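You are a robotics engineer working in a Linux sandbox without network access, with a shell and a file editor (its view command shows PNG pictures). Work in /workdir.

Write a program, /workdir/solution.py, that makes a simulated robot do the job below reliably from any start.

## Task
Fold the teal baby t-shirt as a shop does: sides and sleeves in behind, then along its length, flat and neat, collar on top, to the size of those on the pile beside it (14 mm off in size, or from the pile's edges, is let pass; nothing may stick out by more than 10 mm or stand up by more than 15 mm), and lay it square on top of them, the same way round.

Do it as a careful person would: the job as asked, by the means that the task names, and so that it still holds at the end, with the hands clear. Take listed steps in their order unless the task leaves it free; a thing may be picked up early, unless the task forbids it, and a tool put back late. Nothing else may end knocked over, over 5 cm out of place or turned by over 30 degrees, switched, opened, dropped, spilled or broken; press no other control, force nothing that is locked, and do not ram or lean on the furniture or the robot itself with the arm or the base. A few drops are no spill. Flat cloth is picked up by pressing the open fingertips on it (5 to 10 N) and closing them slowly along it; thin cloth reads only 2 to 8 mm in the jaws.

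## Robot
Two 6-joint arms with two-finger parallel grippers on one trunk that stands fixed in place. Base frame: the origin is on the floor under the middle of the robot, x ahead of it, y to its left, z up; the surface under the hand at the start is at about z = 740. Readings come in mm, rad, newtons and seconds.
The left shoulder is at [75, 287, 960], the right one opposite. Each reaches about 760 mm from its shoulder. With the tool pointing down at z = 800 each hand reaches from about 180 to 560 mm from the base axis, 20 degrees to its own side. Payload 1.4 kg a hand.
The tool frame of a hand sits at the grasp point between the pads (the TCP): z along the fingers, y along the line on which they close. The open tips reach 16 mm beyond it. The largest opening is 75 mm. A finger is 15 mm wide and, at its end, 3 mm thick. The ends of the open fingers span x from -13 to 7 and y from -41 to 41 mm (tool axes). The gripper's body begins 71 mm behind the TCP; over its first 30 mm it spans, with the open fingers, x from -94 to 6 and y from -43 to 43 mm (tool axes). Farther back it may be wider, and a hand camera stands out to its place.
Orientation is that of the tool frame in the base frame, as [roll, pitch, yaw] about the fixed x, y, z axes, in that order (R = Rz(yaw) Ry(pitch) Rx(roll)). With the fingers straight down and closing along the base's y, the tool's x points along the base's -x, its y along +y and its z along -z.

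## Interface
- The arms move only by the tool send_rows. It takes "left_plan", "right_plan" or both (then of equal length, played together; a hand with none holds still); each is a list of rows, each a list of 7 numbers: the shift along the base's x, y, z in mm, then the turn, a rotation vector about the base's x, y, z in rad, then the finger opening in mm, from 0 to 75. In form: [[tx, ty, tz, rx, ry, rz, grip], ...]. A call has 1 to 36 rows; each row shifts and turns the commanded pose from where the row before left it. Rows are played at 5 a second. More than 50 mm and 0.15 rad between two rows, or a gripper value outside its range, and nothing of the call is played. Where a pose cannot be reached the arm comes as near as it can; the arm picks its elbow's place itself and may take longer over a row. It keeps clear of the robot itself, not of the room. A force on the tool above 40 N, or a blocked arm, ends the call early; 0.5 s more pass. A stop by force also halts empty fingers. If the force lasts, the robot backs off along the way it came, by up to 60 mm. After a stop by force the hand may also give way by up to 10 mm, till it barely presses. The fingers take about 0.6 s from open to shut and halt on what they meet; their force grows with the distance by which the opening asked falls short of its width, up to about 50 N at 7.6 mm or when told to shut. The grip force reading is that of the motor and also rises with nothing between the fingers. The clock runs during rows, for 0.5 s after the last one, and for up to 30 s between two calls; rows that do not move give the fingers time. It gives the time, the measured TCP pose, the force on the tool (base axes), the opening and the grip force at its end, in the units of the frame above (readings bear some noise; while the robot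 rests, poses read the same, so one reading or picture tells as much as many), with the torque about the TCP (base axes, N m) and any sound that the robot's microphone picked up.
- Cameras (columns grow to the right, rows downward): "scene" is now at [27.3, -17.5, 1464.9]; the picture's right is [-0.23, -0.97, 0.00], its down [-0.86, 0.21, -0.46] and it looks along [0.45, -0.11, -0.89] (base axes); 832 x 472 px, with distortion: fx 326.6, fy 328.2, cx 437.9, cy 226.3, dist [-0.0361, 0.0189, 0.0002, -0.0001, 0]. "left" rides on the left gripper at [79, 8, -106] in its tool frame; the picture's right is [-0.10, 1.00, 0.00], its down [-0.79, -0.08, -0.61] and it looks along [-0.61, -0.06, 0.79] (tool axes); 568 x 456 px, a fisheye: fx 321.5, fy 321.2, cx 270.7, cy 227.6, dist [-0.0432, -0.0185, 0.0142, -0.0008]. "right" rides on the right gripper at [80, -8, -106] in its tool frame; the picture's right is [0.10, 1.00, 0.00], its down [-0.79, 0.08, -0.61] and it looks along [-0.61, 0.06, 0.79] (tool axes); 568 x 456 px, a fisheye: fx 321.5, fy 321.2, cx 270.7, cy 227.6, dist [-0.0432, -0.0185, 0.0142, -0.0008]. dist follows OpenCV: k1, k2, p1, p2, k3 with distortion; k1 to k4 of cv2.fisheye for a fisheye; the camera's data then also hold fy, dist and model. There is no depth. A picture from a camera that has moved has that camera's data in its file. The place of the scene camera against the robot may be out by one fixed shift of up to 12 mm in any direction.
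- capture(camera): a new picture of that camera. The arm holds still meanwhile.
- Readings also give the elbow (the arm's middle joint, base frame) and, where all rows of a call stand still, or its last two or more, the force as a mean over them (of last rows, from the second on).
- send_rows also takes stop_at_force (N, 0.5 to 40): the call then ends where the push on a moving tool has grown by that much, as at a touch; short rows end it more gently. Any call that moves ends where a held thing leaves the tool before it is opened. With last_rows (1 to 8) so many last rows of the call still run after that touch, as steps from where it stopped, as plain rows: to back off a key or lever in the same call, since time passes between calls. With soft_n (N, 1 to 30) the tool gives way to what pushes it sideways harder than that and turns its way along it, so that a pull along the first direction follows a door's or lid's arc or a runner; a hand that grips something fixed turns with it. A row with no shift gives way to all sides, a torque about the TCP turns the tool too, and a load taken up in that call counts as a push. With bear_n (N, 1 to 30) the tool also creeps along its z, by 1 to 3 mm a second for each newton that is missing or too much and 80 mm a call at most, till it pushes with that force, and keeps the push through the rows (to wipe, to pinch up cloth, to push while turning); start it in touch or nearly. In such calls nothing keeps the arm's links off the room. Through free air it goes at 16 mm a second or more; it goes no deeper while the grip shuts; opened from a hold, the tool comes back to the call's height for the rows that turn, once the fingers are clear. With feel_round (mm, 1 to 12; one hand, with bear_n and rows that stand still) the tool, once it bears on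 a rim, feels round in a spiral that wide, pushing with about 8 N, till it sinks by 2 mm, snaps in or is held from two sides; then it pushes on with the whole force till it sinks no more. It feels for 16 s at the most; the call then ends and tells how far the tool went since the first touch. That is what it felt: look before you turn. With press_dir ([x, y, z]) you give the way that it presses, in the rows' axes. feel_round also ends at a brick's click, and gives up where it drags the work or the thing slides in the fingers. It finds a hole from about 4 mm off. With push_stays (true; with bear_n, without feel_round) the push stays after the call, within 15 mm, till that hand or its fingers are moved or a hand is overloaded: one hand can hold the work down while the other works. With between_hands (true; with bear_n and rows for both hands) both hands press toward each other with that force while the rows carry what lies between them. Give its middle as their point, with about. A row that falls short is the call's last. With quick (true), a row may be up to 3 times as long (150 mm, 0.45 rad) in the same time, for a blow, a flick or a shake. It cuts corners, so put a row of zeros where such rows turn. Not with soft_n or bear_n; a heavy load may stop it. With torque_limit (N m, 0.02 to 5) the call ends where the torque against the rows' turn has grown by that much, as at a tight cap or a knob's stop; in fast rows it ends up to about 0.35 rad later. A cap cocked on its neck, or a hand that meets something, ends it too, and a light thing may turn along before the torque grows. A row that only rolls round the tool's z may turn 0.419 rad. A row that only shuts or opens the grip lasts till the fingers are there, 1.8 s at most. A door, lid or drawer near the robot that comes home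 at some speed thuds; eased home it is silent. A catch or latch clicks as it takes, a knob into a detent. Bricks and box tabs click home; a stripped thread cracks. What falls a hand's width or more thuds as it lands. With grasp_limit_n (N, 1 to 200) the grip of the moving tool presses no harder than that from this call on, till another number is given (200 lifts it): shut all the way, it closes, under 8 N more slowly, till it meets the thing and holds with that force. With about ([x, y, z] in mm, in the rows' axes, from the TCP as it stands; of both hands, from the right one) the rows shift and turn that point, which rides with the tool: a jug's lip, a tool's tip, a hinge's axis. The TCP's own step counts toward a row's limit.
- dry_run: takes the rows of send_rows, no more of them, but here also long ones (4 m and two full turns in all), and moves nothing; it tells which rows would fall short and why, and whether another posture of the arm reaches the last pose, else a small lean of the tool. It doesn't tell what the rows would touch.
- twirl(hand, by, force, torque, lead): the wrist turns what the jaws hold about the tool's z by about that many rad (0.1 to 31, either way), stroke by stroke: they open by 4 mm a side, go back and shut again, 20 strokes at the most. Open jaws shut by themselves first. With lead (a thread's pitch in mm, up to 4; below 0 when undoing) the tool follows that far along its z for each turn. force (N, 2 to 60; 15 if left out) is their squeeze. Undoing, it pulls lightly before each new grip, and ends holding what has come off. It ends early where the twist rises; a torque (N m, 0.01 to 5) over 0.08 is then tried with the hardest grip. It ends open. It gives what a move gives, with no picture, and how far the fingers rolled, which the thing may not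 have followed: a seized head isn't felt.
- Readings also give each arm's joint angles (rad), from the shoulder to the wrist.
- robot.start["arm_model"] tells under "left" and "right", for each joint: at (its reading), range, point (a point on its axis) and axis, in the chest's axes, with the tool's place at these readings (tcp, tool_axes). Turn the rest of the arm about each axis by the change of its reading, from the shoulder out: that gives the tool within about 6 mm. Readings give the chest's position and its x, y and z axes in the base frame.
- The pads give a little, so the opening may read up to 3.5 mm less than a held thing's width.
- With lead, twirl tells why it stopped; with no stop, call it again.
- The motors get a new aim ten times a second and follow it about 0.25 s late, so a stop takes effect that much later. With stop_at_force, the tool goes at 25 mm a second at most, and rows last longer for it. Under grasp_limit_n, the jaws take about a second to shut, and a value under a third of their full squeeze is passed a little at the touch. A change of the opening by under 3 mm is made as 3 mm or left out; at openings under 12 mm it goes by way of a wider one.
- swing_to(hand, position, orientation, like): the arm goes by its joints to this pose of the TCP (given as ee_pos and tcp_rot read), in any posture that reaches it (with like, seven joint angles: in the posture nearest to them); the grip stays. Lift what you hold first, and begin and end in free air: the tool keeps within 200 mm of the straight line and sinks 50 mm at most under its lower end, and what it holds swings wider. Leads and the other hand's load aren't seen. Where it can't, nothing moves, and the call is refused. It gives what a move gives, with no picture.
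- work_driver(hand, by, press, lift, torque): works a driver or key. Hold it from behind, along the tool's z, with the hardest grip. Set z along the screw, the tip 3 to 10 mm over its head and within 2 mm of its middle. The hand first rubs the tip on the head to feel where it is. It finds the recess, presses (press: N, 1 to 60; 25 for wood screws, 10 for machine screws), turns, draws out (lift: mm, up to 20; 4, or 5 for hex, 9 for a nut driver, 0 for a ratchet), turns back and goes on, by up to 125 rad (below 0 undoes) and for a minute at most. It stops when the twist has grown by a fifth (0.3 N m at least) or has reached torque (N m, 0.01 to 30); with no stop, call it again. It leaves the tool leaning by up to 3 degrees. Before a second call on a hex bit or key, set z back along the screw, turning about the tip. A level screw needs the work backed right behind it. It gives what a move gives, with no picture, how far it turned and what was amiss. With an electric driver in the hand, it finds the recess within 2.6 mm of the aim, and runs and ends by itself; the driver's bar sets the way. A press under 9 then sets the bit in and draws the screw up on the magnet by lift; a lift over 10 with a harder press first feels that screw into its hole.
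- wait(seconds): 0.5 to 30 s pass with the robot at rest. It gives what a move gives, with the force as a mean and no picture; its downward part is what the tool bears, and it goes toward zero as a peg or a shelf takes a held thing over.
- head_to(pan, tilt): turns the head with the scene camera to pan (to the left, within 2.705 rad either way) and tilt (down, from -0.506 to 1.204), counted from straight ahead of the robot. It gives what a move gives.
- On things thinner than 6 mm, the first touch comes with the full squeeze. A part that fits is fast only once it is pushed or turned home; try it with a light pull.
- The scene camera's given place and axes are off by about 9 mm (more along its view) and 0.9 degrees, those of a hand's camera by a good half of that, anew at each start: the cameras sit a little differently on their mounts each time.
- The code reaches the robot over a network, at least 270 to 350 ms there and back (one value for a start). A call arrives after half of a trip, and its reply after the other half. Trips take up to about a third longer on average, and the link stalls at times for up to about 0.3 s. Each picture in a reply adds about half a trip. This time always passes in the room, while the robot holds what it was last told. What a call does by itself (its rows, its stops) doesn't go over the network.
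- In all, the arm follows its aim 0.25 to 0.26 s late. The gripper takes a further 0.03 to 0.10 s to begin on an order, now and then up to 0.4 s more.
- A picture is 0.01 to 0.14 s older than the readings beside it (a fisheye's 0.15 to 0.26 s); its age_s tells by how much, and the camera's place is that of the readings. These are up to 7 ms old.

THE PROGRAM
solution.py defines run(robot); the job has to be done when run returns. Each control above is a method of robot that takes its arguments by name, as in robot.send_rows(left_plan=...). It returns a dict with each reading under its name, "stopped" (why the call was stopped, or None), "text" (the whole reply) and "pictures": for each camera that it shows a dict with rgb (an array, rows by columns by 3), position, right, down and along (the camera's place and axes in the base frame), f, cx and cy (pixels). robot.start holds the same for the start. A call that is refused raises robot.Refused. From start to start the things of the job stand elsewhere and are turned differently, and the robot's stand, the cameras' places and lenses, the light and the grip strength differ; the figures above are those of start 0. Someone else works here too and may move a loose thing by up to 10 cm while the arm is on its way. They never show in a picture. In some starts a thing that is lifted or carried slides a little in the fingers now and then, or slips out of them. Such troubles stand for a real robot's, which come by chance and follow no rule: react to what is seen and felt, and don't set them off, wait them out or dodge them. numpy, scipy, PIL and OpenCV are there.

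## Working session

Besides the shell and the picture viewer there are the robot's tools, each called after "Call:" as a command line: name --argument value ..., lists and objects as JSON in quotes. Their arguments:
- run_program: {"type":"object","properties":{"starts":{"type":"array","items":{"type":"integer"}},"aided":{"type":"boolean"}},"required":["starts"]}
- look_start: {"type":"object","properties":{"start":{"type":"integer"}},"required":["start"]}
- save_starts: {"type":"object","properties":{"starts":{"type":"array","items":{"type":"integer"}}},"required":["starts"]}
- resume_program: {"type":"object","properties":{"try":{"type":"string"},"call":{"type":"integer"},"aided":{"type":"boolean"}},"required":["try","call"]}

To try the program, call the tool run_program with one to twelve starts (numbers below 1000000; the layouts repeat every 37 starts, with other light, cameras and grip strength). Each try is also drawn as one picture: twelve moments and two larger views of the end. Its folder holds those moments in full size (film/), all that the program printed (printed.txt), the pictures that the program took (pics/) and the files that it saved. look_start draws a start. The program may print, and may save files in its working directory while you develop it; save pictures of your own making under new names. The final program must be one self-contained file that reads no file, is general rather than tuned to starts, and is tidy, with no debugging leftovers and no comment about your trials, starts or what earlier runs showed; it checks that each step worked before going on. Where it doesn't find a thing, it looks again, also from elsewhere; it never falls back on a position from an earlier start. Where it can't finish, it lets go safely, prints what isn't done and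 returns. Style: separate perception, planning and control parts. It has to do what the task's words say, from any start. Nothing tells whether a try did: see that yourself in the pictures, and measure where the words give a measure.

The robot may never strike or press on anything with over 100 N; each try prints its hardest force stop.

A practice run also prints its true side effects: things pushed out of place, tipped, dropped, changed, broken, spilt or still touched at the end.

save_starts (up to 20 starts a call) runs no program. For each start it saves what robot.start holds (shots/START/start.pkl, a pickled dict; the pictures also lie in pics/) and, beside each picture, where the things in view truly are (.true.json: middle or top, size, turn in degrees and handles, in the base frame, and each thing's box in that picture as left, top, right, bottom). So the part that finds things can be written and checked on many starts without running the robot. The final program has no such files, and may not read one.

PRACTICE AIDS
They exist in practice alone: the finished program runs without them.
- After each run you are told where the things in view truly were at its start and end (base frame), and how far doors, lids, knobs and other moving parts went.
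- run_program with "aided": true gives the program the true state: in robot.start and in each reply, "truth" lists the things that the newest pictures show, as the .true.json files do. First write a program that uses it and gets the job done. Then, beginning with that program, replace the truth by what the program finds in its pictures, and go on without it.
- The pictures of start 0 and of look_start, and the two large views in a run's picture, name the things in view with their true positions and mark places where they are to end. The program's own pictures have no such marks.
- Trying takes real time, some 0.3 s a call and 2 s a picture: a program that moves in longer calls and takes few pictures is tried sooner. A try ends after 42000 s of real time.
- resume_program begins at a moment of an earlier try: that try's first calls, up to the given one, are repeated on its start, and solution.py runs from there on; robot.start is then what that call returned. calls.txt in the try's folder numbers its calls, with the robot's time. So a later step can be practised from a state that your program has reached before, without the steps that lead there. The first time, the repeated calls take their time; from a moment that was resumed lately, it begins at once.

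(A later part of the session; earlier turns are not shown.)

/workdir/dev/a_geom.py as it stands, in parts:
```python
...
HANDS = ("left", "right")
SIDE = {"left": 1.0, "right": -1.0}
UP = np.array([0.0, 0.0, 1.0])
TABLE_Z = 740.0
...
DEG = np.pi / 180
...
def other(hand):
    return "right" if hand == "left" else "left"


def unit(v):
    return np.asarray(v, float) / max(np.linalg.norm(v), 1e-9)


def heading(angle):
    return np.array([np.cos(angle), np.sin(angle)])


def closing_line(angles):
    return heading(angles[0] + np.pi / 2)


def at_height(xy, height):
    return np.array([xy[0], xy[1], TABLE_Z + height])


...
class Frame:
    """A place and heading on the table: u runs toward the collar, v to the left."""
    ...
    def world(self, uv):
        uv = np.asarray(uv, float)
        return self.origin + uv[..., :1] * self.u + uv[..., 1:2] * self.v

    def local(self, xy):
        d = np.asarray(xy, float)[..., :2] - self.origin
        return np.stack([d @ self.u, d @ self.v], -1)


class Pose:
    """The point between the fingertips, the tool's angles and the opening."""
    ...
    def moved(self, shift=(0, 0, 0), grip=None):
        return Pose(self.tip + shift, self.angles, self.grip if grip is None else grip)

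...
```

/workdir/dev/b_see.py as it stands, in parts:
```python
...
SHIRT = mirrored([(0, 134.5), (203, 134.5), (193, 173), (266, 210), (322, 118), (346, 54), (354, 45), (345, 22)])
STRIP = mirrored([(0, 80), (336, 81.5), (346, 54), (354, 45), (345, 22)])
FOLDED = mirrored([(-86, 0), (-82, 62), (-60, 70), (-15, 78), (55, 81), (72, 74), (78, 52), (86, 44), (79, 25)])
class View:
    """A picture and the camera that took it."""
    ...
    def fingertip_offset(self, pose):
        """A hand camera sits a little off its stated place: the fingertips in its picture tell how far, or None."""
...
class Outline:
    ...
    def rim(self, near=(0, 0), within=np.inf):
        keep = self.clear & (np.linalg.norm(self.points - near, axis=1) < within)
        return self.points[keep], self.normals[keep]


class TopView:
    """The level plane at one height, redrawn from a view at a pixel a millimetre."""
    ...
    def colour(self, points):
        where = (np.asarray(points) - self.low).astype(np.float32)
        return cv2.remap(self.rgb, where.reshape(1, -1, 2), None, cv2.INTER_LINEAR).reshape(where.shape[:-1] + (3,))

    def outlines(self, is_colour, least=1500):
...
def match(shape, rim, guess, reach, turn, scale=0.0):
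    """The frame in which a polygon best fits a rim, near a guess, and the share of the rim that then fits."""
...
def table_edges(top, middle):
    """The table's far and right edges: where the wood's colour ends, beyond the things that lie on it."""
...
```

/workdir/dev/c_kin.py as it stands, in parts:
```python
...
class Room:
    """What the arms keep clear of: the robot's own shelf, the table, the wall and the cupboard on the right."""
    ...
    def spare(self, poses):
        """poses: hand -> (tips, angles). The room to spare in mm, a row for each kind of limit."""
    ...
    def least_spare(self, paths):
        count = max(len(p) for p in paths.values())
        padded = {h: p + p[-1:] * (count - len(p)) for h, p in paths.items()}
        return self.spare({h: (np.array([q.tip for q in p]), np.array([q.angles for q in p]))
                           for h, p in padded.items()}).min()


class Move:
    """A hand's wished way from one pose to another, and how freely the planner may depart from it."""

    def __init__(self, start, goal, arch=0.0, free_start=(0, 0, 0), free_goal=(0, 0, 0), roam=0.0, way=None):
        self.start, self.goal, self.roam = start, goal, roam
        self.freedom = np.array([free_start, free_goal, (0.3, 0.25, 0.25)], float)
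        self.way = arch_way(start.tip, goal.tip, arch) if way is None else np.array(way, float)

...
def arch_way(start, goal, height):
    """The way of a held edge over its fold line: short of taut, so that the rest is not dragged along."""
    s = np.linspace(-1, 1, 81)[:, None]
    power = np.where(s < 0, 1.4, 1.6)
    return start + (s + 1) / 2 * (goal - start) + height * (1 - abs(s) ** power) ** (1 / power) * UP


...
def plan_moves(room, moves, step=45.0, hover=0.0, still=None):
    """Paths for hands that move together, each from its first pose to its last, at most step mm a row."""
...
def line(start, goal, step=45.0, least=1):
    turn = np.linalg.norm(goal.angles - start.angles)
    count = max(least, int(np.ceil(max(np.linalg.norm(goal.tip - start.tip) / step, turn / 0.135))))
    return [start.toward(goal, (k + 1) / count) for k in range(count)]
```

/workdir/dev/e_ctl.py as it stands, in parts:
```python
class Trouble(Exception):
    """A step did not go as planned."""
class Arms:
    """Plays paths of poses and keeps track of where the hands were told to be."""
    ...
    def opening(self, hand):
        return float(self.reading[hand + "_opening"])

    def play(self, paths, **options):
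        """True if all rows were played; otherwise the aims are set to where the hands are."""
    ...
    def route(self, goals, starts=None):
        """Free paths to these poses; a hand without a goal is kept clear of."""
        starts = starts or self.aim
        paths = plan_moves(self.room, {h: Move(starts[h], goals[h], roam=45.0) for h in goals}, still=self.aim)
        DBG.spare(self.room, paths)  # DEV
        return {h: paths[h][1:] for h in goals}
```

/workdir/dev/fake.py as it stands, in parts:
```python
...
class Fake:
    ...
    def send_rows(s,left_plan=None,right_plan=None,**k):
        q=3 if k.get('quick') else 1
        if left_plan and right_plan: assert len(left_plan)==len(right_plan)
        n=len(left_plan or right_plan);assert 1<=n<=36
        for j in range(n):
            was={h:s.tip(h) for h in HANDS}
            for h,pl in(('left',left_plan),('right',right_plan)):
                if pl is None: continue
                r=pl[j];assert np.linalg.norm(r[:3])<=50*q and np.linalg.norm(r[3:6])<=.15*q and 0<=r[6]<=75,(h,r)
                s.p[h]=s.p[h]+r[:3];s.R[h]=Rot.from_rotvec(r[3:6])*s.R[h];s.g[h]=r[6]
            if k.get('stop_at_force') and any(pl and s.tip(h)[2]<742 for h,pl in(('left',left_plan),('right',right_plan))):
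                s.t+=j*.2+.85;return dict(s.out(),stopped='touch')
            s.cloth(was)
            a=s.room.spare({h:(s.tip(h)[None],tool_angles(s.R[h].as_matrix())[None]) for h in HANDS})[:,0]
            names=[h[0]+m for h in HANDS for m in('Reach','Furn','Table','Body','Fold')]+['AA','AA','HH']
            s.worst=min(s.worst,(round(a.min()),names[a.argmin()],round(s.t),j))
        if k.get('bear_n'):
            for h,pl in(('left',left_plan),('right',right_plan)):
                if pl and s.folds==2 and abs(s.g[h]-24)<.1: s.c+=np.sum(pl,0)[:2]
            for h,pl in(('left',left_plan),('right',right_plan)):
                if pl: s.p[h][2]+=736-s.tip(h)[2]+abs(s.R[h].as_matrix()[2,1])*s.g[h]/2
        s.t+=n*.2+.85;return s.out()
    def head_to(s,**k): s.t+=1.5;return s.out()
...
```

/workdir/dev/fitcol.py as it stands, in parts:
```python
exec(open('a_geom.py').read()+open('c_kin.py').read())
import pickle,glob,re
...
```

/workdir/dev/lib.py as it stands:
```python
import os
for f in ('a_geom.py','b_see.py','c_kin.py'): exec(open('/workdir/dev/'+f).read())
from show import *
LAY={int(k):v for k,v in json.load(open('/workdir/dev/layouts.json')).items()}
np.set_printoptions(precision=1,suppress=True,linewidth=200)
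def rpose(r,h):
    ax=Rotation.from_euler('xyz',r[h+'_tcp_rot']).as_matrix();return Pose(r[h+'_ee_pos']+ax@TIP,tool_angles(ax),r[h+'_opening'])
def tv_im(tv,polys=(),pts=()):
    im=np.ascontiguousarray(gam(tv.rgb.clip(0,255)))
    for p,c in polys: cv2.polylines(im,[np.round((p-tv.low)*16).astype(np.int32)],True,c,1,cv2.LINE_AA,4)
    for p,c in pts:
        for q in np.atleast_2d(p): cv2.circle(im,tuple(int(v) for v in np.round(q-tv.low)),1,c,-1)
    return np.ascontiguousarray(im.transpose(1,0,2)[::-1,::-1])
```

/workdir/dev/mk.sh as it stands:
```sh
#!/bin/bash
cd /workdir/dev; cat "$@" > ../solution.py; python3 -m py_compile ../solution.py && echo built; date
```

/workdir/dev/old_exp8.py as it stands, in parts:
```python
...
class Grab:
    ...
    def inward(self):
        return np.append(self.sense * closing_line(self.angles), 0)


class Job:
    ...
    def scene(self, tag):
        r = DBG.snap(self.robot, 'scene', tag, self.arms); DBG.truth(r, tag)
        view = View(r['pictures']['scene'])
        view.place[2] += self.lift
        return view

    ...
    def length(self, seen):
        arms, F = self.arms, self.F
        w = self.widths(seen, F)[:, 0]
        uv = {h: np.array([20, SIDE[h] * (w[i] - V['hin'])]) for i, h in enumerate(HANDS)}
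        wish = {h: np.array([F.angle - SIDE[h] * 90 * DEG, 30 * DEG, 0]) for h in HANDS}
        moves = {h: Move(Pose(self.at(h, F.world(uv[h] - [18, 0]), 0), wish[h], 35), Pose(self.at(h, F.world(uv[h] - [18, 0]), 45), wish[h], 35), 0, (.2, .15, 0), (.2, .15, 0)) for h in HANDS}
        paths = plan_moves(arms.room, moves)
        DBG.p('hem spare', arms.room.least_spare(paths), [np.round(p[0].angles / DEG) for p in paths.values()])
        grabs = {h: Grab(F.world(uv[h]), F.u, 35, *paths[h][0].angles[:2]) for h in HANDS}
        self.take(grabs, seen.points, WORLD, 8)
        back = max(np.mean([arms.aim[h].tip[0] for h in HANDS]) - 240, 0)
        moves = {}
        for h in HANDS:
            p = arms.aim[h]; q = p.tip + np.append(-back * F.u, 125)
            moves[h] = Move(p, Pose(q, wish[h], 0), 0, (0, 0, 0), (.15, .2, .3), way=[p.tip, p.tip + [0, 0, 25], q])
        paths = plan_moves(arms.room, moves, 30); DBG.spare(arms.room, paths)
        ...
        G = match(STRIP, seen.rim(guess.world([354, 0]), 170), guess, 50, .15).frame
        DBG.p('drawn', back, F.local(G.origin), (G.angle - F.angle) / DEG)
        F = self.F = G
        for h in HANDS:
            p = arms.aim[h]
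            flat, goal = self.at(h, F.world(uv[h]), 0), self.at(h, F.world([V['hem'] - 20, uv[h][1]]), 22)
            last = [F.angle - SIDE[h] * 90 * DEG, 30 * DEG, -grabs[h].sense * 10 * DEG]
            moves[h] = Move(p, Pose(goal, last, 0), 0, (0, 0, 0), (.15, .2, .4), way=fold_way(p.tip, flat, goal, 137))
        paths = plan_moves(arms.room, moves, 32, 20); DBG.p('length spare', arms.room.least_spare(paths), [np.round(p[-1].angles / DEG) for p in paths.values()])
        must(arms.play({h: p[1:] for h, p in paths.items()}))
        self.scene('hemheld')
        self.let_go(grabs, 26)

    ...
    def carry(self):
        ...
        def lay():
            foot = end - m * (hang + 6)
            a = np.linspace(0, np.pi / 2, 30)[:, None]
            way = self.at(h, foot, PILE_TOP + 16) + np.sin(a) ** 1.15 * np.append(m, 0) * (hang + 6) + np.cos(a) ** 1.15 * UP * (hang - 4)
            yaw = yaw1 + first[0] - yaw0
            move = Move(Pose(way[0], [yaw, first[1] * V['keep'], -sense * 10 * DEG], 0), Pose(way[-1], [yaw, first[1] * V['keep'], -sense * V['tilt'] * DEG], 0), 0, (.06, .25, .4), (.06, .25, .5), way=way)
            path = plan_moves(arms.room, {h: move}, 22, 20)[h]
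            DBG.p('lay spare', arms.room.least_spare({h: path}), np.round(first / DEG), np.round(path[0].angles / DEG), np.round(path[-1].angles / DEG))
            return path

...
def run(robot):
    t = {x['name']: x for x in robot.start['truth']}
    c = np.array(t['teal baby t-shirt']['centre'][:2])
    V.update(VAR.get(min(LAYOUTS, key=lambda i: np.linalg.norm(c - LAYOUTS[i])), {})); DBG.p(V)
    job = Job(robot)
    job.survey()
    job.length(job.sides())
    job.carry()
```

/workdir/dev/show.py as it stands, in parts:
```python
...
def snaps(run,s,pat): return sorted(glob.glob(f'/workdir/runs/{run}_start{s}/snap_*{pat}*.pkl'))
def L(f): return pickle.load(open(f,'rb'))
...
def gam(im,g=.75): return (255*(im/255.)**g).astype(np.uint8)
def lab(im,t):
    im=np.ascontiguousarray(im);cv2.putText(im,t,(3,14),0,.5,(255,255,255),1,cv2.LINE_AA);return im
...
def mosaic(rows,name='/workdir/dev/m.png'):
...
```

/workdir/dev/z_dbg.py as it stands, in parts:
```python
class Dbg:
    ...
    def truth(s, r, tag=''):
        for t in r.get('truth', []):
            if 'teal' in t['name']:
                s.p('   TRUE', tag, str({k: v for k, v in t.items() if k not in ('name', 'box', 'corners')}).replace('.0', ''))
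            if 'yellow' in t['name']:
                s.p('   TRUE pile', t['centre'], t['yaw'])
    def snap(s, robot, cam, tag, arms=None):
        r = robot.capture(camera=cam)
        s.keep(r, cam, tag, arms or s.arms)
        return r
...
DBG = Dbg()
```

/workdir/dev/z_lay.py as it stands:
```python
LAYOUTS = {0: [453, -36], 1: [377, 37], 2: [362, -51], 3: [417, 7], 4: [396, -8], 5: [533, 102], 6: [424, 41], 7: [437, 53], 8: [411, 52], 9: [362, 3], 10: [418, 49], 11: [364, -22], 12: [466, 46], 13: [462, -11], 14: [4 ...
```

```bash
cd /workdir/dev; cat > t.py <<'E'
from lib import *
import collections
D=collections.defaultdict(list)
for d in sorted(glob.glob('/workdir/runs/010_start*')):
    s=int(d.split('start')[1])
    for l in open(d+'/log.txt'):
        if l.startswith('TRIAL'):
            w=l.split();D[tuple(w[3:6])].append((s,int(w[1]),w[2],w[7],float(w[8]),float(w[9])))
rows=[]
for k,v in sorted(D.items()):
    print(k,' '.join('%.1f%s'%(x[5],'' if x[3]=='True' else '!') for x in v))
for k in [('4','5','0'),('8','5','0'),('4','5','1'),('8','5','1')]:
    r=[]
    for s,n,h,ok,a,b in D[k]:
        if ok=='True' and len(r)<9:
            f=snaps('010',s,'lift%d_%s'%(n,h))[0]
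            im=L(f)['pic']['rgb'][::-1,::-1][150:330,210:385]
            r.append(lab(gam(im,.6),'%s s%d %.1f'%(','.join(k),s,b)))
    rows.append(r)
mosaic(rows)
E
python3 t.py
```

```text
('0', '-7', '0.5') 3.1 2.9 2.6 2.9 2.7 1.7! 4.3 3.0 0.0! 3.0 3.3 3.6
('0', '5', '0') 2.6 3.1 2.7 3.0 2.9 4.2 3.4! 2.6 2.3 3.0 2.9 3.2 2.6 4.9
('0', '5', '1') 0.0 3.0 2.9 0.0! 2.3 1.9 0.0! 0.0! 3.2 2.9 2.7 2.9
('4', '-7', '0.5') 1.8 1.9 2.9 3.4 0.0! 3.2 2.5 2.2 2.2! 3.0 2.4 4.1
('4', '5', '0') 2.9 3.7 3.4 0.0 0.0 3.5 3.5 0.0 3.5 3.1 3.6 2.6
('4', '5', '1') 2.2 1.9 5.5 3.0! 0.0! 3.2 2.3 3.8 0.0! 2.7 3.5 0.0 2.6 4.2
('8', '5', '0') 2.2 1.8 1.7 1.9 0.0! 3.2 2.3 1.9 2.7 3.2 2.0 3.7 1.9
('8', '5', '1') 3.1 3.5 3.1 1.7! 2.6 3.8 3.0 3.5! 0.0 2.2 1.9
```

View /workdir/dev/m.png

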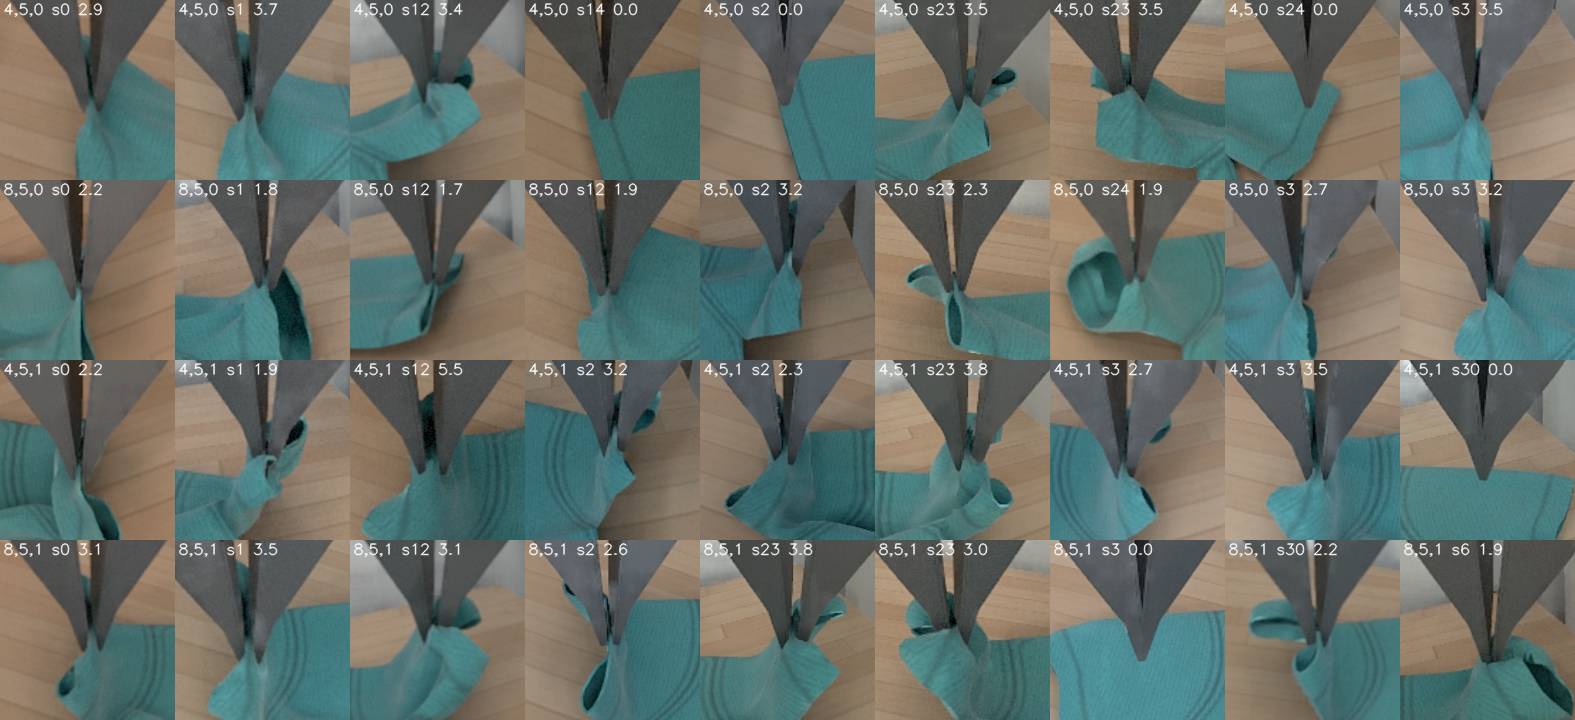

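```bash
cd /workdir/dev; cat > t.py <<'E'
import re,glob,numpy as np
num=r'\[([^\]]*)\]'
out=[]
for d in sorted(glob.glob('/workdir/runs/011_start*')):
    last={};res=[];prev={}
    for l in open(d+'/log.txt'):
        if not l.startswith(' t'): continue
        for m in re.finditer(r'\|(\w) tip '+num+' err '+num+' r'+num+' F '+num,l):
            h=m[1];tip=np.array(m[2].split(),float);F=np.array(m[5].split(),float);t=float(l.split()[0][1:])
            if 'stop_at_force' in l: last[h]=(tip,F,prev[h][2],t,re.search(r'row (\d+)',l))
            elif 'bear_n' in l and h in last:
                a=last.pop(h);res.append('%d>%d>%d(%d,%ds)'%(a[2],a[0][2],tip[2],a[1][2],t-a[3])+('!' if 'limit' in l else ''))
            if 'stop_at' not in l: prev[h]=tip
    print(d[-7:],' '.join(res))
E
python3 t.py
```

```text
_start0 752>742>741(2,3s) 752>743>741(1,4s) 749>744>741(1,7s) 751>744>743(1,6s) 751>744>744(2,3s) 759>751>749(3,4s)
_start1 751>744>742(3,4s) 750>743>741(3,3s) 756>746>745(2,2s)
start11 753>743>742(3,4s) 750>742>741(3,4s) 756>743>741(2,2s) 754>743>743(1,6s) 751>743>743(3,3s) 751>744>743(2,5s) 752>744>743(1,2s)
start12 752>750>743(0,3s) 752>746>745(3,3s) 754>746>745(2,2s) 752>746>746(1,6s) 756>749>746(0,3s) 753>749>746(2,3s) 767>749>748(3,3s)
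start14 750>747>742(1,9s) 758>753>744(2,3s)! 750>749>741(1,5s)
_start2 751>742>741(1,4s) 752>743>742(3,9s) 758>746>746(2,2s) 751>752>752(5,5s)! 755>756>755(-1,2s)!
start23 752>747>739(0,4s) 747>742>740(2,13s) 753>747>741(-1,13s) 749>746>744(3,6s) 751>747>746(2,3s) 759>745>744(4,4s)
start24 752>745>741(-2,8s) 753>747>745(1,9s) 751>743>743(3,7s) 756>752>750(3,4s) 758>746>743(3,14s)
_start3 752>744>742(1,9s) 752>744>742(3,9s) 754>748>746(2,7s) 753>752>749(0,3s) 762>750>747(1,4s)
start30 752>742>740(0,9s) 750>736>735(2,4s) 746>738>737(-1,2s) 749>743>742(2,7s) 748>734>732(2,3s) 744>734>735(2,3s) 762>744>744(2,4s)
_start6 752>743>742(2,8s) 751>743>742(4,4s) 753>744>742(3,7s) 752>747>746(4,7s) 754>746>745(2,3s) 755>747>747(2,3s) 762>743>741(2,14s)
_start9 750>743>742(3,4s) 751>743>742(3,4s) 760>746>745(2,2s) 753>745>744(0,7s) 755>745>745(2,3s) 752>746>744(1,5s) 753>746>745(3,3s) 760>745>744(2,4s)
```

```bash
cd /workdir/dev; cp x_exp.py old_exp11.py; cat > d_plan.py <<'E'


PARK = {"left": Pose([265, 420, 965], [30 * DEG, 0, 0], 40), "right": Pose([205, -235, 975], [0, 4 * DEG, 0], 40)}
PILE_TOP = 40.0
SHOULDER_U = 336.0
WORLD = Frame((0, 0), 0)


def reflect(point, a, b):
    along = unit(np.subtract(b, a))
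    d = np.subtract(point, a)
    return a + 2 * (d @ along) * along - d


def fold_way(here, flat, goal, height):
    way = arch_way(flat, goal, height)
    return np.vstack([here, way[np.argmin(np.linalg.norm(way - here, axis=1)) + 3:]])


class Grab:
    """A pinch of an edge: the inner fingertip presses on the spot, the outer one stands on the table beyond the rim."""

    def __init__(self, spot, inward, angles, rim, style):
        self.spot, (self.yaw, self.lean) = np.array(spot, float), angles[:2]
        self.tilt, self.share, gap = style
        self.sense = np.sign(closing_line(angles) @ inward)
        self.inward = np.append(self.sense * closing_line(angles), 0)
        self.opening = 20.0
        while self.opening < 48 and any(
                cv2.pointPolygonTest(rim.astype(np.float32), self.spot - (self.opening + 1.5) * self.inward[:2]
                                     + beside * heading(self.yaw), True) > -gap for beside in (-6, 0, 6)):
            self.opening += 1

    def closing(self):
        tilt = self.tilt * DEG
        return [Pose(at_height(self.spot, grip / 2 * abs(np.sin(tilt)))
                     - self.inward * (grip / 2 + 1.5 + self.share * (self.opening - grip)),
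                     [self.yaw, self.lean, self.sense * tilt], grip)
                for grip in np.linspace(self.opening, 0, int(self.opening / 5.2) + 1)]


def side_holds(side):
    """Where the hands hold one side of the shirt, and how they are turned there: at the cuff and near the hem."""
    k = SIDE[side]
    return {side: (np.array(V['cuff']) * [1, k], k * 20 * DEG), other(side): (np.array(V['corner']) * [1, k], k * 25 * DEG)}


def side_moves(side, frame, crease, bias, held=None):
    """Both hands take one side over the crease, whose distances from the middle at hem and shoulder are given."""
    k, moves = SIDE[side], {}
    for hand, (uv, yaw) in side_holds(side).items():
        end = reflect(uv, np.array([0, k * crease[0]]), np.array([SHOULDER_U, k * crease[1]]))
        flat = at_height(frame.world(uv), 0) + bias[hand]
        goal = at_height(frame.world(end), V['end'][hand != side] + 3 * (hand == side == 'right')) + bias[hand]
        start = held[hand] if held else Pose(flat, [frame.angle + yaw, 0, 0], 0)
        turn = 0.15 if hand == side else 0.35
        last = Pose(goal, [2 * frame.angle - start.angles[0], 0, k * 18 * DEG], 0)
        moves[hand] = Move(start, last, (0, 0, 0) if held else (turn, 0.35, 0), (turn, 0.4, 0.3),
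                           way=fold_way(start.tip, flat, goal, V['arch'] * np.linalg.norm(uv - end)))
    return moves
E
python3 - <<'E'
s=open('c_kin.py').read()
s=s.replace("def __init__(self, start, goal, arch=0.0, free_start=(0, 0, 0), free_goal=(0, 0, 0), roam=0.0, way=None):","def __init__(self, start, goal, free_start=(0, 0, 0), free_goal=(0, 0, 0), roam=0.0, way=None):")
s=s.replace("self.way = arch_way(start.tip, goal.tip, arch) if way is None else np.array(way, float)","self.way = np.array([start.tip, goal.tip] if way is None else way, float)")
open('c_kin.py','w').write(s)
E
cat > x_exp.py <<'E'


AREA = (100, -420), (880, 650)
DOWN = dict(bear_n=6, press_dir=[0, 0, -1])


def must(ok):
    if not ok:
        raise Trouble('stopped')


class Job:
    def __init__(self, robot):
        self.robot, self.arms = robot, Arms(robot)
        self.bias = {h: np.array([0, 0, 1.0]) for h in HANDS}
        self.offsets = {h: [] for h in HANDS}
        self.shift = np.zeros(3)

    def at(self, hand, xy, height):
        return at_height(xy, height) + self.bias[hand]

    def plan(self, moves, step=45.0, hover=0.0):
        return plan_moves(self.arms.room, moves, step, hover, self.arms.aim)

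    def scene(self, tag):
        r = DBG.snap(self.robot, 'scene', tag, self.arms); DBG.truth(r, tag)
        view = View(r['pictures']['scene'])
        view.place += self.shift
        return view

    def shirt(self, tag, height=3):
        return TopView(self.scene(tag), *AREA, height).outlines(is_teal)[0]

    def survey(self):
        arms = self.arms
        self.robot.head_to(pan=0.2, tilt=1.05)
        arms.room = Room(900, -600)
        must(arms.play(arms.route(PARK)))
        view = self.scene('start')
        shirt = TopView(view, *AREA, 3).outlines(is_teal)[0]
        fit = match(SHIRT, shirt.rim(), Frame(shirt.centre - [178, 0], 0), 30, 0.6, 0.2)
        self.shift[2] = (fit.scale - 1) * (view.place[2] - TABLE_Z)
        view.place += self.shift
        top = TopView(view, *AREA, 3)
        shirt = top.outlines(is_teal)[0]
        F = match(SHIRT, shirt.rim(), Frame(shirt.centre - 178 * fit.frame.u, fit.frame.angle), 20, 0.1).frame
        edges = np.array(table_edges(top, shirt.centre))
        arms.room = Room(edges[0] - 25, edges[1])
        spot = F.world([205, 150])
        pose = Pose(at_height(spot, 0), [F.angle + 10 * DEG, -10 * DEG, 0], 40)
        pose = self.plan({'left': Move(pose.moved(25 * UP), pose.moved(60 * UP), (.2, .3, 0), (.2, .3, 0))})['left'][0].moved(-25 * UP)
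        self.hover({'left': pose}, 30)
        self.shift[:2] = self.align('left', self.hand_view('left', 'first'), SHIRT, F, spot)
        self.F = Frame(F.origin + self.shift[:2], F.angle)
        arms.room = Room(*(edges + self.shift[:2]))
        view.place[:2] += self.shift[:2]
        self.find_pile(view)
        DBG.p('shift', self.shift, 'F', self.F.origin, self.F.angle / DEG, 'edges', edges, 'pile', self.P.origin, self.P.angle / DEG)

    def find_pile(self, view):
        pile = TopView(view, *AREA, PILE_TOP - 8).outlines(is_yellow)[0]
        self.P = match(FOLDED, (pile.points, pile.normals), Frame(pile.centre, 0), 10, 0.8).frame

    def hand_view(self, hand, tag):
        r = DBG.snap(self.robot, hand, tag, self.arms)
        view, pose = View(r['pictures'][hand]), self.arms.pose(hand)
        offset = view.fingertip_offset(pose)
        DBG.p('   offset', hand, offset)
        if offset is not None:
            self.offsets[hand].append(offset)
        if self.offsets[hand]:
            view.place += np.median(self.offsets[hand], 0) @ view.axes[:2]
        return view, pose

    def align(self, hand, sight, shape, frame, spot, colour=is_teal, height=3):
        view, pose = sight
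        top = TopView(view, pose.tip[:2] - 140, pose.tip[:2] + 140, height + self.bias[hand][2])
        seen = top.outlines(colour)[0]
        if colour is is_yellow:
            seen.clear[:] = top.colour(seen.points + 6 * seen.normals)[:, 0] > 0.55 * np.median(top.colour(seen.points - 6 * seen.normals)[:, 0])
        fit = match(shape, seen.rim(pose.tip[:2], 115), Frame(frame.origin + self.bias[hand][:2], frame.angle), 45, 0.1, 0.03)
        bias = fit.frame.world(frame.local(spot)) - spot
        DBG.p('   align', hand, bias, 'turn', (fit.frame.angle - frame.angle) / DEG, 'share', round(fit.share * 100), 'scale', round(fit.scale * 100), 'z', self.bias[hand][2])
        return bias

    def hover(self, poses, height):
        way = self.arms.route({h: p.moved(self.bias[h] + (height + 22) * UP) for h, p in poses.items()})
        must(self.arms.play({h: way[h] + [p.moved(self.bias[h] + height * UP)] * 2 for h, p in poses.items()}))

    def touch(self, hand):
        arms = self.arms
        p = arms.aim[hand]
        for _ in range(2):
            arms.play({hand: line(arms.aim[hand], p.moved([0, 0, -29]), 1.5)}, stop_at_force=12)
            if p.tip[2] - arms.aim[hand].tip[2] > 3:
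                break
        return arms.pose(hand).tip[2]

    def take(self, grabs, shape, frame, height=23, rim=3, thick=1.5, least=1.0):
        arms = self.arms
        first = {h: g.closing()[0].moved(thick * UP) for h, g in grabs.items()}
        self.hover(first, height - thick)
        sights = {h: self.hand_view(h, 'hover') for h in grabs}

        def aim(h):
            bias = self.align(h, sights[h], shape, frame, grabs[h].spot, height=rim)
            change = np.linalg.norm(bias - self.bias[h][:2])
            if change < 25:
                self.bias[h][:2] = bias
            return change

        for h in grabs:
            aim(h)
        must(arms.play({h: [p.moved(self.bias[h] + z * UP) for z in (height - thick - 2, height - thick - 6, 9)] for h, p in first.items()}))
        todo = dict(grabs)
        for again in range(3):
            for h in todo:
                self.bias[h][2] = self.touch(h) - first[h].tip[2]
            again_at = {h: [arms.aim[h].moved(7 * UP)] + [first[h].moved(self.bias[h] + z * UP) for z in (7, 4, 1)] for h in todo if not again and 3 < aim(h) < 25}
            if again_at:
                must(arms.play(again_at))
            paths = {}
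            for h, g in todo.items():
                c = [p.moved(self.bias[h] + thick * UP) for p in g.closing()]
                paths[h] = c[:1] * 4 + c[1:] + [c[-1].moved(0.3 * g.inward)]
            ok = arms.play(paths, **DOWN)
            for h in todo:
                z = arms.pose(h).tip[2]
                self.bias[h][2] = z - TABLE_Z - thick
                if ok:
                    arms.aim[h].tip[2] = z - 6
                DBG.snap(self.robot, h, 'shut')
                DBG.p('PINCH', h, again, ok, arms.opening(h), 'yaw', round(grabs[h].yaw / DEG), 'lean', round(grabs[h].lean / DEG), 'open', grabs[h].opening)
            todo = {h: g for h, g in todo.items() if not least <= arms.opening(h) < 18}
            if again == 2 or not todo:
                break
            paths = {}
            for h, g in todo.items():
                paths[h] = [arms.aim[h].moved(9 * UP, 12)]
                g.tilt -= 4
                g.spot += 3 * g.inward[:2]
                first[h] = g.closing()[0].moved(thick * UP)
                paths[h] += [first[h].moved(self.bias[h] + z * UP) for z in (16, 16, 9)]
            must(arms.play(paths))

    def let_go(self, grabs, opening=22, tag='over', out=13, rise=3):
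        first, moves = {}, {}
        for h, g in grabs.items():
            DBG.snap(self.robot, h, tag)
            Q = self.arms.aim[h]
            y = g.sense * Q.axes[:, 1]
            d = unit(y * [1, 1, 0])
            first[h] = [Q.moved(-y * (a - 4) / 2 + d * b, a) for a, b in ((opening * .55, opening * .18), (opening, opening * .4))]
            way = [first[h][-1].tip + d * a + b * UP for a, b in ((0, 0), (out * .75, rise), (out, rise + 11), (out - 6, 42))]
            moves[h] = Move(first[h][-1], Pose(way[-1], Q.angles * [1, 1, .7], opening), (0, 0, 0), (.1, .3, .5), way=way)
        away = self.plan(moves, 14); DBG.spare(self.arms.room, away)
        way = self.arms.route({h: PARK[h] for h in grabs}, {h: away[h][-1] for h in grabs})
        if not self.arms.play({h: first[h] + away[h][1:] + way[h] for h in grabs}):
            must(self.arms.play(self.arms.route({h: PARK[h] for h in grabs})))

    def slide(self):
        arms, F, h = self.arms, self.F, 'left'
        body, pile = F.world(SHIRT), self.P.world(FOLDED)
        ahead = np.clip(222 - F.world([[0, 70], [0, -70]])[:, 0].min(), 0, max(arms.room.far - 30 - body[:, 0].max(), 0))

        def strain(left):
            moves = side_moves('right', Frame(F.origin + [ahead, left], F.angle), V['crease'], self.bias)
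            paths = plan_moves(arms.room, moves, 45, 40)
            return sum(((paths[k][0].angles - moves[k].start.angles) ** 2).sum() for k in HANDS) ** .5 / DEG

        room = np.linalg.norm((body + [ahead, 0])[:, None] - pile, axis=2).min() - 35
        options = {left: strain(left) + (.2 * left + 4 * (ahead < 4) if left else 0) for left in (0, 20, 40) if left <= max(room, 0)}
        shift = np.array([ahead, min(options, key=options.get), 0])
        DBG.p('slide', shift, {k: round(v) for k, v in options.items()})
        if np.linalg.norm(shift) < 4:
            return
        middle = F.world([185, 0])
        spot = middle + unit(shift[:2]) * 125
        if abs(F.local(spot)[1]) > 110:
            spot = middle + unit(shift[:2]) * 105
        start = Pose(at_height(spot, 2), [F.angle, 0, 0], 24)
        path = self.plan({h: Move(start.moved(self.bias[h]), start.moved(self.bias[h] + shift), (.3, .4, 0), (.3, .4, 0))}, 15, 40)[h]
        start = Pose(start.tip, path[-1].angles, 24)
        self.hover({h: start}, 12)
        self.touch(h)
        p = arms.aim[h]
        if arms.play({h: [p] * 4 + line(p, p.moved(shift + 4 * unit(shift)), 10)}, bear_n=4, press_dir=[0, 0, -1]):
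            arms.aim[h].tip[2] = arms.pose(h).tip[2] - 6
        up = arms.aim[h].moved([0, 0, 35])
        must(arms.play({h: [up] + arms.route({h: PARK[h]}, {h: up})[h]}))
        fit = match(SHIRT, self.shirt('slid').rim(), Frame(F.origin + shift[:2], F.angle), 50, .2)
        DBG.p('slid', fit.frame.origin - F.origin, (fit.frame.angle - F.angle) / DEG, fit.share * 100)
        self.F = fit.frame

    def refit(self, seen, k, reach):
        F = self.F
        points, normals = seen.rim()
        uv = F.local(points)
        keep = (k * uv[:, 1] < 50) & ((k > 0) | (uv[:, 0] < 20) | (uv[:, 0] > 325))
        if k < 0:
            keep |= uv[:, 1] > 50
            shape = np.vstack([self.side_line, SHIRT[4:][SHIRT[4:, 1] < 60]])
        return match(SHIRT if k > 0 else shape, (points[keep], normals[keep]), F, reach, .12)

    def sides(self):
        arms, crease = self.arms, np.array(V['crease'], float)
        for side in HANDS:
            F, k = self.F, SIDE[side]
            paths = self.plan(side_moves(side, F, crease, self.bias), 28, 45)
            DBG.p('side', side, 'spare', arms.room.least_spare(paths), [np.round(p[n].angles / DEG) for p in paths.values() for n in (0, -1)])
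            grabs = {h: Grab(F.world(uv), -k * F.v, paths[h][0].angles, F.world(SHIRT), V['style'][h != side]) for h, (uv, yaw) in side_holds(side).items()}
            self.take(grabs, SHIRT, F)
            fit = self.refit(self.shirt('pinched'), k, 25)
            DBG.p('pinched', F.local(fit.frame.origin), F.local(fit.frame.world([350, 0])), round(fit.share * 100))
            if max(g.share for g in grabs.values()) > .3 and fit.share > .7:
                F = self.F = fit.frame
            paths = self.plan(side_moves(side, F, crease, self.bias, arms.aim), 24); DBG.spare(arms.room, paths)
            must(arms.play({h: p[1:] + p[-1:] for h, p in paths.items()}))
            DBG.p('held', [arms.opening(h) for h in grabs])
            self.scene('held')
            self.let_go(grabs, out=V['sweep'])
            seen = self.shirt('folded', 5)
            G = self.F = self.refit(seen, k, 30).frame
            widths = self.widths(seen, G)
            DBG.p('drift', F.local(G.origin), F.local(G.world([350, 0])), 'widths', str(widths.round().tolist()))
            self.side_line = np.array([(0, widths[0, 0]), (180, widths[0, 2]), (SHOULDER_U, widths[0, 4])])
            crease += np.clip(crease - widths[0, [0, 4]], -6, 6)
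        self.F = match(STRIP, seen.rim(), self.F, 20, .1).frame
        return seen

    def widths(self, seen, F):
        uv = F.local(seen.points)
        return np.array([[(k * uv[abs(uv[:, 0] - u) < 8, 1]).max(initial=0) for u in (16, 100, 180, 250, 320)] for k in (1, -1)])

    def length(self, seen):
        arms, F = self.arms, self.F
        w = np.clip(self.widths(seen, F)[:, 0], 68, 90)
        foot = V['foot']
        uv = {h: np.array([foot, SIDE[h] * (w[i] - V['hin'])]) for i, h in enumerate(HANDS)}
        wish = {h: np.array([F.angle - SIDE[h] * 90 * DEG, 30 * DEG, 0]) for h in HANDS}
        moves = {}
        for h in HANDS:
            p = Pose(self.at(h, F.world(uv[h] - [15, 0]), 0), wish[h], 0)
            moves[h] = Move(p, p.moved([0, 0, 45]), (.12, .15, 0), (.12, .15, 0))
        paths = self.plan(moves)
        DBG.p('hem spare', arms.room.least_spare(paths), [np.round(p[0].angles / DEG) for p in paths.values()])
        grabs = {h: Grab(F.world(uv[h]), F.u, paths[h][0].angles, seen.points, V['hems']) for h in HANDS}
        self.take(grabs, seen.points, WORLD, 26, thick=3, least=2.3)
        back = np.mean([arms.aim[h].tip[0] for h in HANDS]) - 255
        span = V['hem'] - 2 * foot
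        moves = {}
        for h in HANDS:
            p = arms.aim[h]; q = p.tip + np.append(-back * F.u, .41 * span)
            moves[h] = Move(p, Pose(q, wish[h], 0), (0, 0, 0), (.15, .2, .3), way=[p.tip, p.tip + [0, 0, 25], q])
        paths = self.plan(moves, 30); DBG.spare(arms.room, paths)
        must(arms.play({h: p[1:] + p[-1:] for h, p in paths.items()}))
        seen = self.shirt('drawn', 5)
        guess = Frame(F.origin - (back + 55) * F.u, F.angle)
        G = match(STRIP, seen.rim(guess.world([354, 0]), 170), guess, 50, .15).frame
        DBG.p('drawn', back, F.local(G.origin), (G.angle - F.angle) / DEG, [arms.opening(h) for h in HANDS])
        F = self.F = G
        for h in HANDS:
            p = arms.aim[h]
            flat, goal = self.at(h, F.world(uv[h]), 0), self.at(h, F.world([V['hem'] - foot, uv[h][1]]), 24)
            last = [F.angle - SIDE[h] * 90 * DEG, 30 * DEG, -grabs[h].sense * -1 * 15 * DEG]
            moves[h] = Move(p, Pose(goal, last, 0), (0, 0, 0), (.15, .2, .4), way=fold_way(p.tip, flat, goal, .45 * span))
        paths = self.plan(moves, 32, 20); DBG.p('length spare', arms.room.least_spare(paths), [np.round(p[-1].angles / DEG) for p in paths.values()])
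        must(arms.play({h: p[1:] for h, p in paths.items()}))
        self.scene('hemheld')
        self.let_go(grabs, 26, out=V['sweep'])

    def packet(self, tag, angle, height):
        view = self.scene(tag)
        seen = TopView(view, *AREA, height).outlines(is_teal)[0]
        (x, y), _, a = cv2.minAreaRect(seen.points.astype(np.float32))
        K = Frame((x, y), angle + (a * DEG - angle + np.pi / 4) % (np.pi / 2) - np.pi / 4)
        size = np.ptp(K.local(seen.points), axis=0)
        DBG.p('packet', K.origin, K.angle / DEG, size)
        return view, seen, K, size

    def carry(self):
        arms, h = self.arms, 'left'
        view, seen, K, size = self.packet('packet', self.F.angle, 12)
        self.find_pile(view); P = self.P
        deep = V['deep']
        d0, yaw0, m, yaw1, width = K.u, K.angle - np.pi / 2, -P.u, P.angle + np.pi / 2, min(size[0], 190)
        reach, hang = width / 2 - deep, width - deep
        spot, end = K.origin - d0 * (size[0] / 2 - deep), P.origin + m * (reach + V['more'])
        p = Pose(self.at(h, spot - d0 * 20, 4), [yaw0, 0, 0], 0)
        first = self.plan({h: Move(p, p.moved([0, 0, 50]), (.05, .3, 0), (.05, .3, 0))})[h][0].angles
        grab = Grab(spot, d0, first, seen.points, V['pack'])
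        sense = grab.sense

        def lay():
            way = [self.at(h, end - m * back, PILE_TOP + up) for back, up in
                   ((hang + 35, hang - 12), (hang - 5, hang - 22), (90, 84), (50, 40), (25, 18), (0, 11))]
            yaw = yaw1 + first[0] - yaw0
            move = Move(Pose(way[0], [yaw, first[1], -sense * 10 * DEG], 0), Pose(way[-1], [yaw, first[1], -sense * V['tilt'] * DEG], 0), (.06, .2, .4), (.04, .2, .4), way=way)
            path = self.plan({h: move}, 22, 20)[h]
            DBG.p('lay spare', arms.room.least_spare({h: path}), np.round(first / DEG), np.round(path[0].angles / DEG), np.round(path[-1].angles / DEG))
            return path

        keep = self.bias[h].copy()
        last = lay()[-1]
        self.hover({h: Pose(last.tip - keep, last.angles * [1, 1, .7], 44)}, 28)
        self.bias[h][:2] = self.align(h, self.hand_view(h, 'pile'), FOLDED, P, end, is_yellow, PILE_TOP - 8)
        path = lay()
        self.bias[h] = keep
        must(arms.play({h: [arms.aim[h].moved([5, 0, 35])]}))
        self.take({h: grab}, seen.points, WORLD, 40, 10, 4, 2.0)
        p = arms.aim[h]
        way = [p.tip + np.append(d0 * a, b) for a, b in ((0, 0), (0, 20), (hang * .25, hang * .6), (hang * .55, hang + 10), (hang * .55, hang + 50))]
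        up = self.plan({h: Move(p, Pose(way[-1], p.angles * [1, 1, 0], 0), (0, 0, 0), (.2, .2, .3), way=way)}, 28)[h]
        must(arms.play({h: up[1:]}))
        self.scene('hang'); DBG.snap(self.robot, 'left', 'hang')
        over = self.plan({h: Move(up[-1], path[0].moved([0, 0, 32]), roam=30)}, 30)[h]; DBG.spare(arms.room, {h: over})
        watch = Pose([max(P.origin[0] - 120, 290), P.origin[1] - 400, 880], [42 * DEG, 35 * DEG, 0], 75)
        must(arms.play({h: over[1:] + line(over[-1], path[0], 16)}))
        must(arms.play({'right': line(arms.aim['right'], watch)}))
        DBG.snap(self.robot, 'right', 'above')
        must(arms.play({h: path[1:]}))
        DBG.snap(self.robot, 'right', 'laid'); self.scene('laid')
        self.let_go({h: grab}, 36, out=deep - 4)
        DBG.snap(self.robot, 'right', 'end')
        must(arms.play(arms.route(PARK)))
        view, seen, K, size = self.packet('end', P.angle, PILE_TOP + 12)
        DBG.p('RESULT', P.local(K.origin), (K.angle - P.angle) / DEG, size)
        self.hover({h: Pose(self.at(h, P.origin - [30, 0], 0), [P.angle * .5, 10 * DEG, 0], 75)}, 130)
        DBG.snap(self.robot, h, 'top')


A, B, C, D = (0, .1, 7), (8, 1, 6), (4, .1, 7), (8, .1, 6)
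V = dict(cuff=(252, 186), corner=(26, 118), crease=(76, 81), end=(15, 14), arch=.42, sweep=22, style=(C, C), hin=15, foot=19, hems=A, hem=344,
         tilt=36, deep=32, pack=(2, .1, 7), more=12)
VAR = {0: {}, 2: dict(style=(A, A), hems=C), 3: dict(style=(B, B), hems=B), 12: dict(style=(D, D), hems=D, deep=26), 24: dict(style=(A, A), deep=26),
       6: dict(style=(B, B), cuff=(256, 189), hems=C, deep=40), 23: dict(cuff=(256, 189), hems=D), 11: dict(style=(D, D), cuff=(244, 182), hems=A, deep=40),
       1: dict(style=(A, A), cuff=(244, 182), sweep=14, hems=C, deep=26), 14: dict(cuff=(244, 182), sweep=14, hems=B),
       30: dict(style=(B, B), cuff=(244, 182), hems=A), 9: dict(style=(D, D), cuff=(256, 189), sweep=30, hems=C, tilt=25)}


def run(robot):
    t = {x['name']: x for x in robot.start['truth']}
    c = np.array(t['teal baby t-shirt']['centre'][:2])
    V.update(VAR.get(min(LAYOUTS, key=lambda i: np.linalg.norm(c - LAYOUTS[i])), {})); DBG.p(V)
    job = Job(robot)
    try:
        job.survey()
        job.slide()
        job.length(job.sides())
        job.carry()
    except Exception as e:
        import traceback
        DBG.p(traceback.format_exc()); print('failed', repr(e))
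E
grep -n "last = \[F.angle" old_exp8.py old_exp11.py | cut -c1-200; grep -n "15 \* DEG" old_exp8.py | cut -c1-220; grep -h "length spare" ../runs/008_start{0,3}/log.txt ../runs/011_start{0,3}/log.txt
```

```text
old_exp8.py:213:            last = [F.angle - SIDE[h] * 90 * DEG, 30 * DEG, -grabs[h].sense * 10 * DEG]
old_exp11.py:274:            last = [F.angle - SIDE[h] * 90 * DEG, 30 * DEG, -grabs[h].sense * 15 * DEG]
length spare 9.9 [array([-91.,  30.,  -9.]), array([89., 30., 10.])]
length spare 19.7 [array([-93.,  30., -10.]), array([87., 30., 10.])]
length spare 10.7 [array([-93.,  30., -12.]), array([86., 30., 15.])]
length spare 8.0 [array([-88.,  30., -14.]), array([91., 30., 15.])]
```

```bash
cd /workdir/dev; sed -i 's/-grabs\[h\].sense \* -1 \* 15 \* DEG/-grabs[h].sense * 15 * DEG/' x_exp.py; sed -i 's/if pl and s.folds==2 and abs(s.g\[h\]-24)<.1:/if pl and abs(s.g[h]-24)<.1:/' fake.py; ./mk.sh a_geom.py b_see.py c_kin.py d_plan.py e_ctl.py z_dbg.py z_lay.py x_exp.py; (python3 fake.py 0 2 3 12 24 6 > /tmp/a.txt 2>&1 & python3 fake.py 23 11 1 14 30 9 > /tmp/b.txt 2>&1; wait); cat /tmp/a.txt /tmp/b.txt; grep -h -E "^(slide|side|drift|PINCH|hem|length)" /tmp/fk/11/log.txt | cut -c1-200
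```

```text
built
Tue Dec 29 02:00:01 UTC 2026
0 t 136 cpu 7 worst (-10, 'lReach', 33, 16) box [-100.  -84.] [90. 94.]
2 t 148 cpu 8 worst (-7, 'lBody', 52, 4) box [-97. -85.] [91. 99.]
3 t 138 cpu 10 worst (-33, 'rFurn', 44, 7) box [-102. -105.] [105. 116.]
12 t 139 cpu 11 worst (-30, 'rReach', 8, 11) box [-98. -83.] [90. 90.]
24 t 139 cpu 9 worst (2, 'rFurn', 33, 13) box [-98. -81.] [90. 94.]
6 t 153 cpu 12 worst (-27, 'rBody', 30, 9) box [-109. -191.] [ 92. 192.]
23 t 137 cpu 8 worst (-8, 'rFurn', 34, 14) box [-99. -80.] [91. 94.]
11 t 146 cpu 10 worst (-32, 'rReach', 19, 11) box [ -99. -108.] [ 92. 115.]
1 t 144 cpu 11 worst (-8, 'rReach', 18, 11) box [-101. -110.] [ 89. 124.]
14 t 141 cpu 11 worst (-27, 'rFurn', 45, 0) box [-99. -93.] [ 99. 105.]
30 t 139 cpu 10 worst (-25, 'rFurn', 44, 7) box [-100.  -99.] [ 93. 115.]
9 t 150 cpu 11 worst (-22, 'rReach', 19, 10) box [-100.  -97.] [ 90. 111.]
slide [45.3 40.   0. ] {0: 58, 20: 37, 40: 23}
side left spare 2.2 [array([16.,  4.,  0.]), array([-26.,  11.,  -0.]), array([21.,  1.,  0.]), array([-36.,  -3.,  20.])]
PINCH left 0 True 3.5 yaw 16 lean 4 open 21.0
PINCH right 0 True 3.5 yaw 21 lean 1 open 26.0
drift [  1.2 -38.7] [351.2 -36.2] widths [[93.0, 93.0, 93.0, 93.0, 93.0], [152.0, 153.0, 154.0, 227.0, 154.0]]
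side right spare 3.2 [array([ 10., -12.,   0.]), array([21., 14., -2.]), array([17., -9.,  0.]), array([ 32.,  -6., -23.])]
PINCH right 0 True 3.5 yaw 10 lean -12 open 31.0
PINCH left 0 True 3.5 yaw 17 lean -9 open 25.0
drift [-0.4 25.6] [349.6  23.5] widths [[93.0, 94.0, 95.0, 95.0, 95.0], [107.0, 109.0, 110.0, 111.0, 112.0]]
hem spare 12.7 [array([-93.,  30.,   0.]), array([87., 30.,  0.])]
PINCH left 0 True 3.5 yaw -93 lean 30 open 26.0
PINCH right 0 True 3.5 yaw 87 lean 30 open 25.0
length spare 9.2 [array([-92.,  31.,  -9.]), array([87., 30., 15.])]
PINCH left 0 True 3.5 yaw -97 lean 0 open 46.0
```

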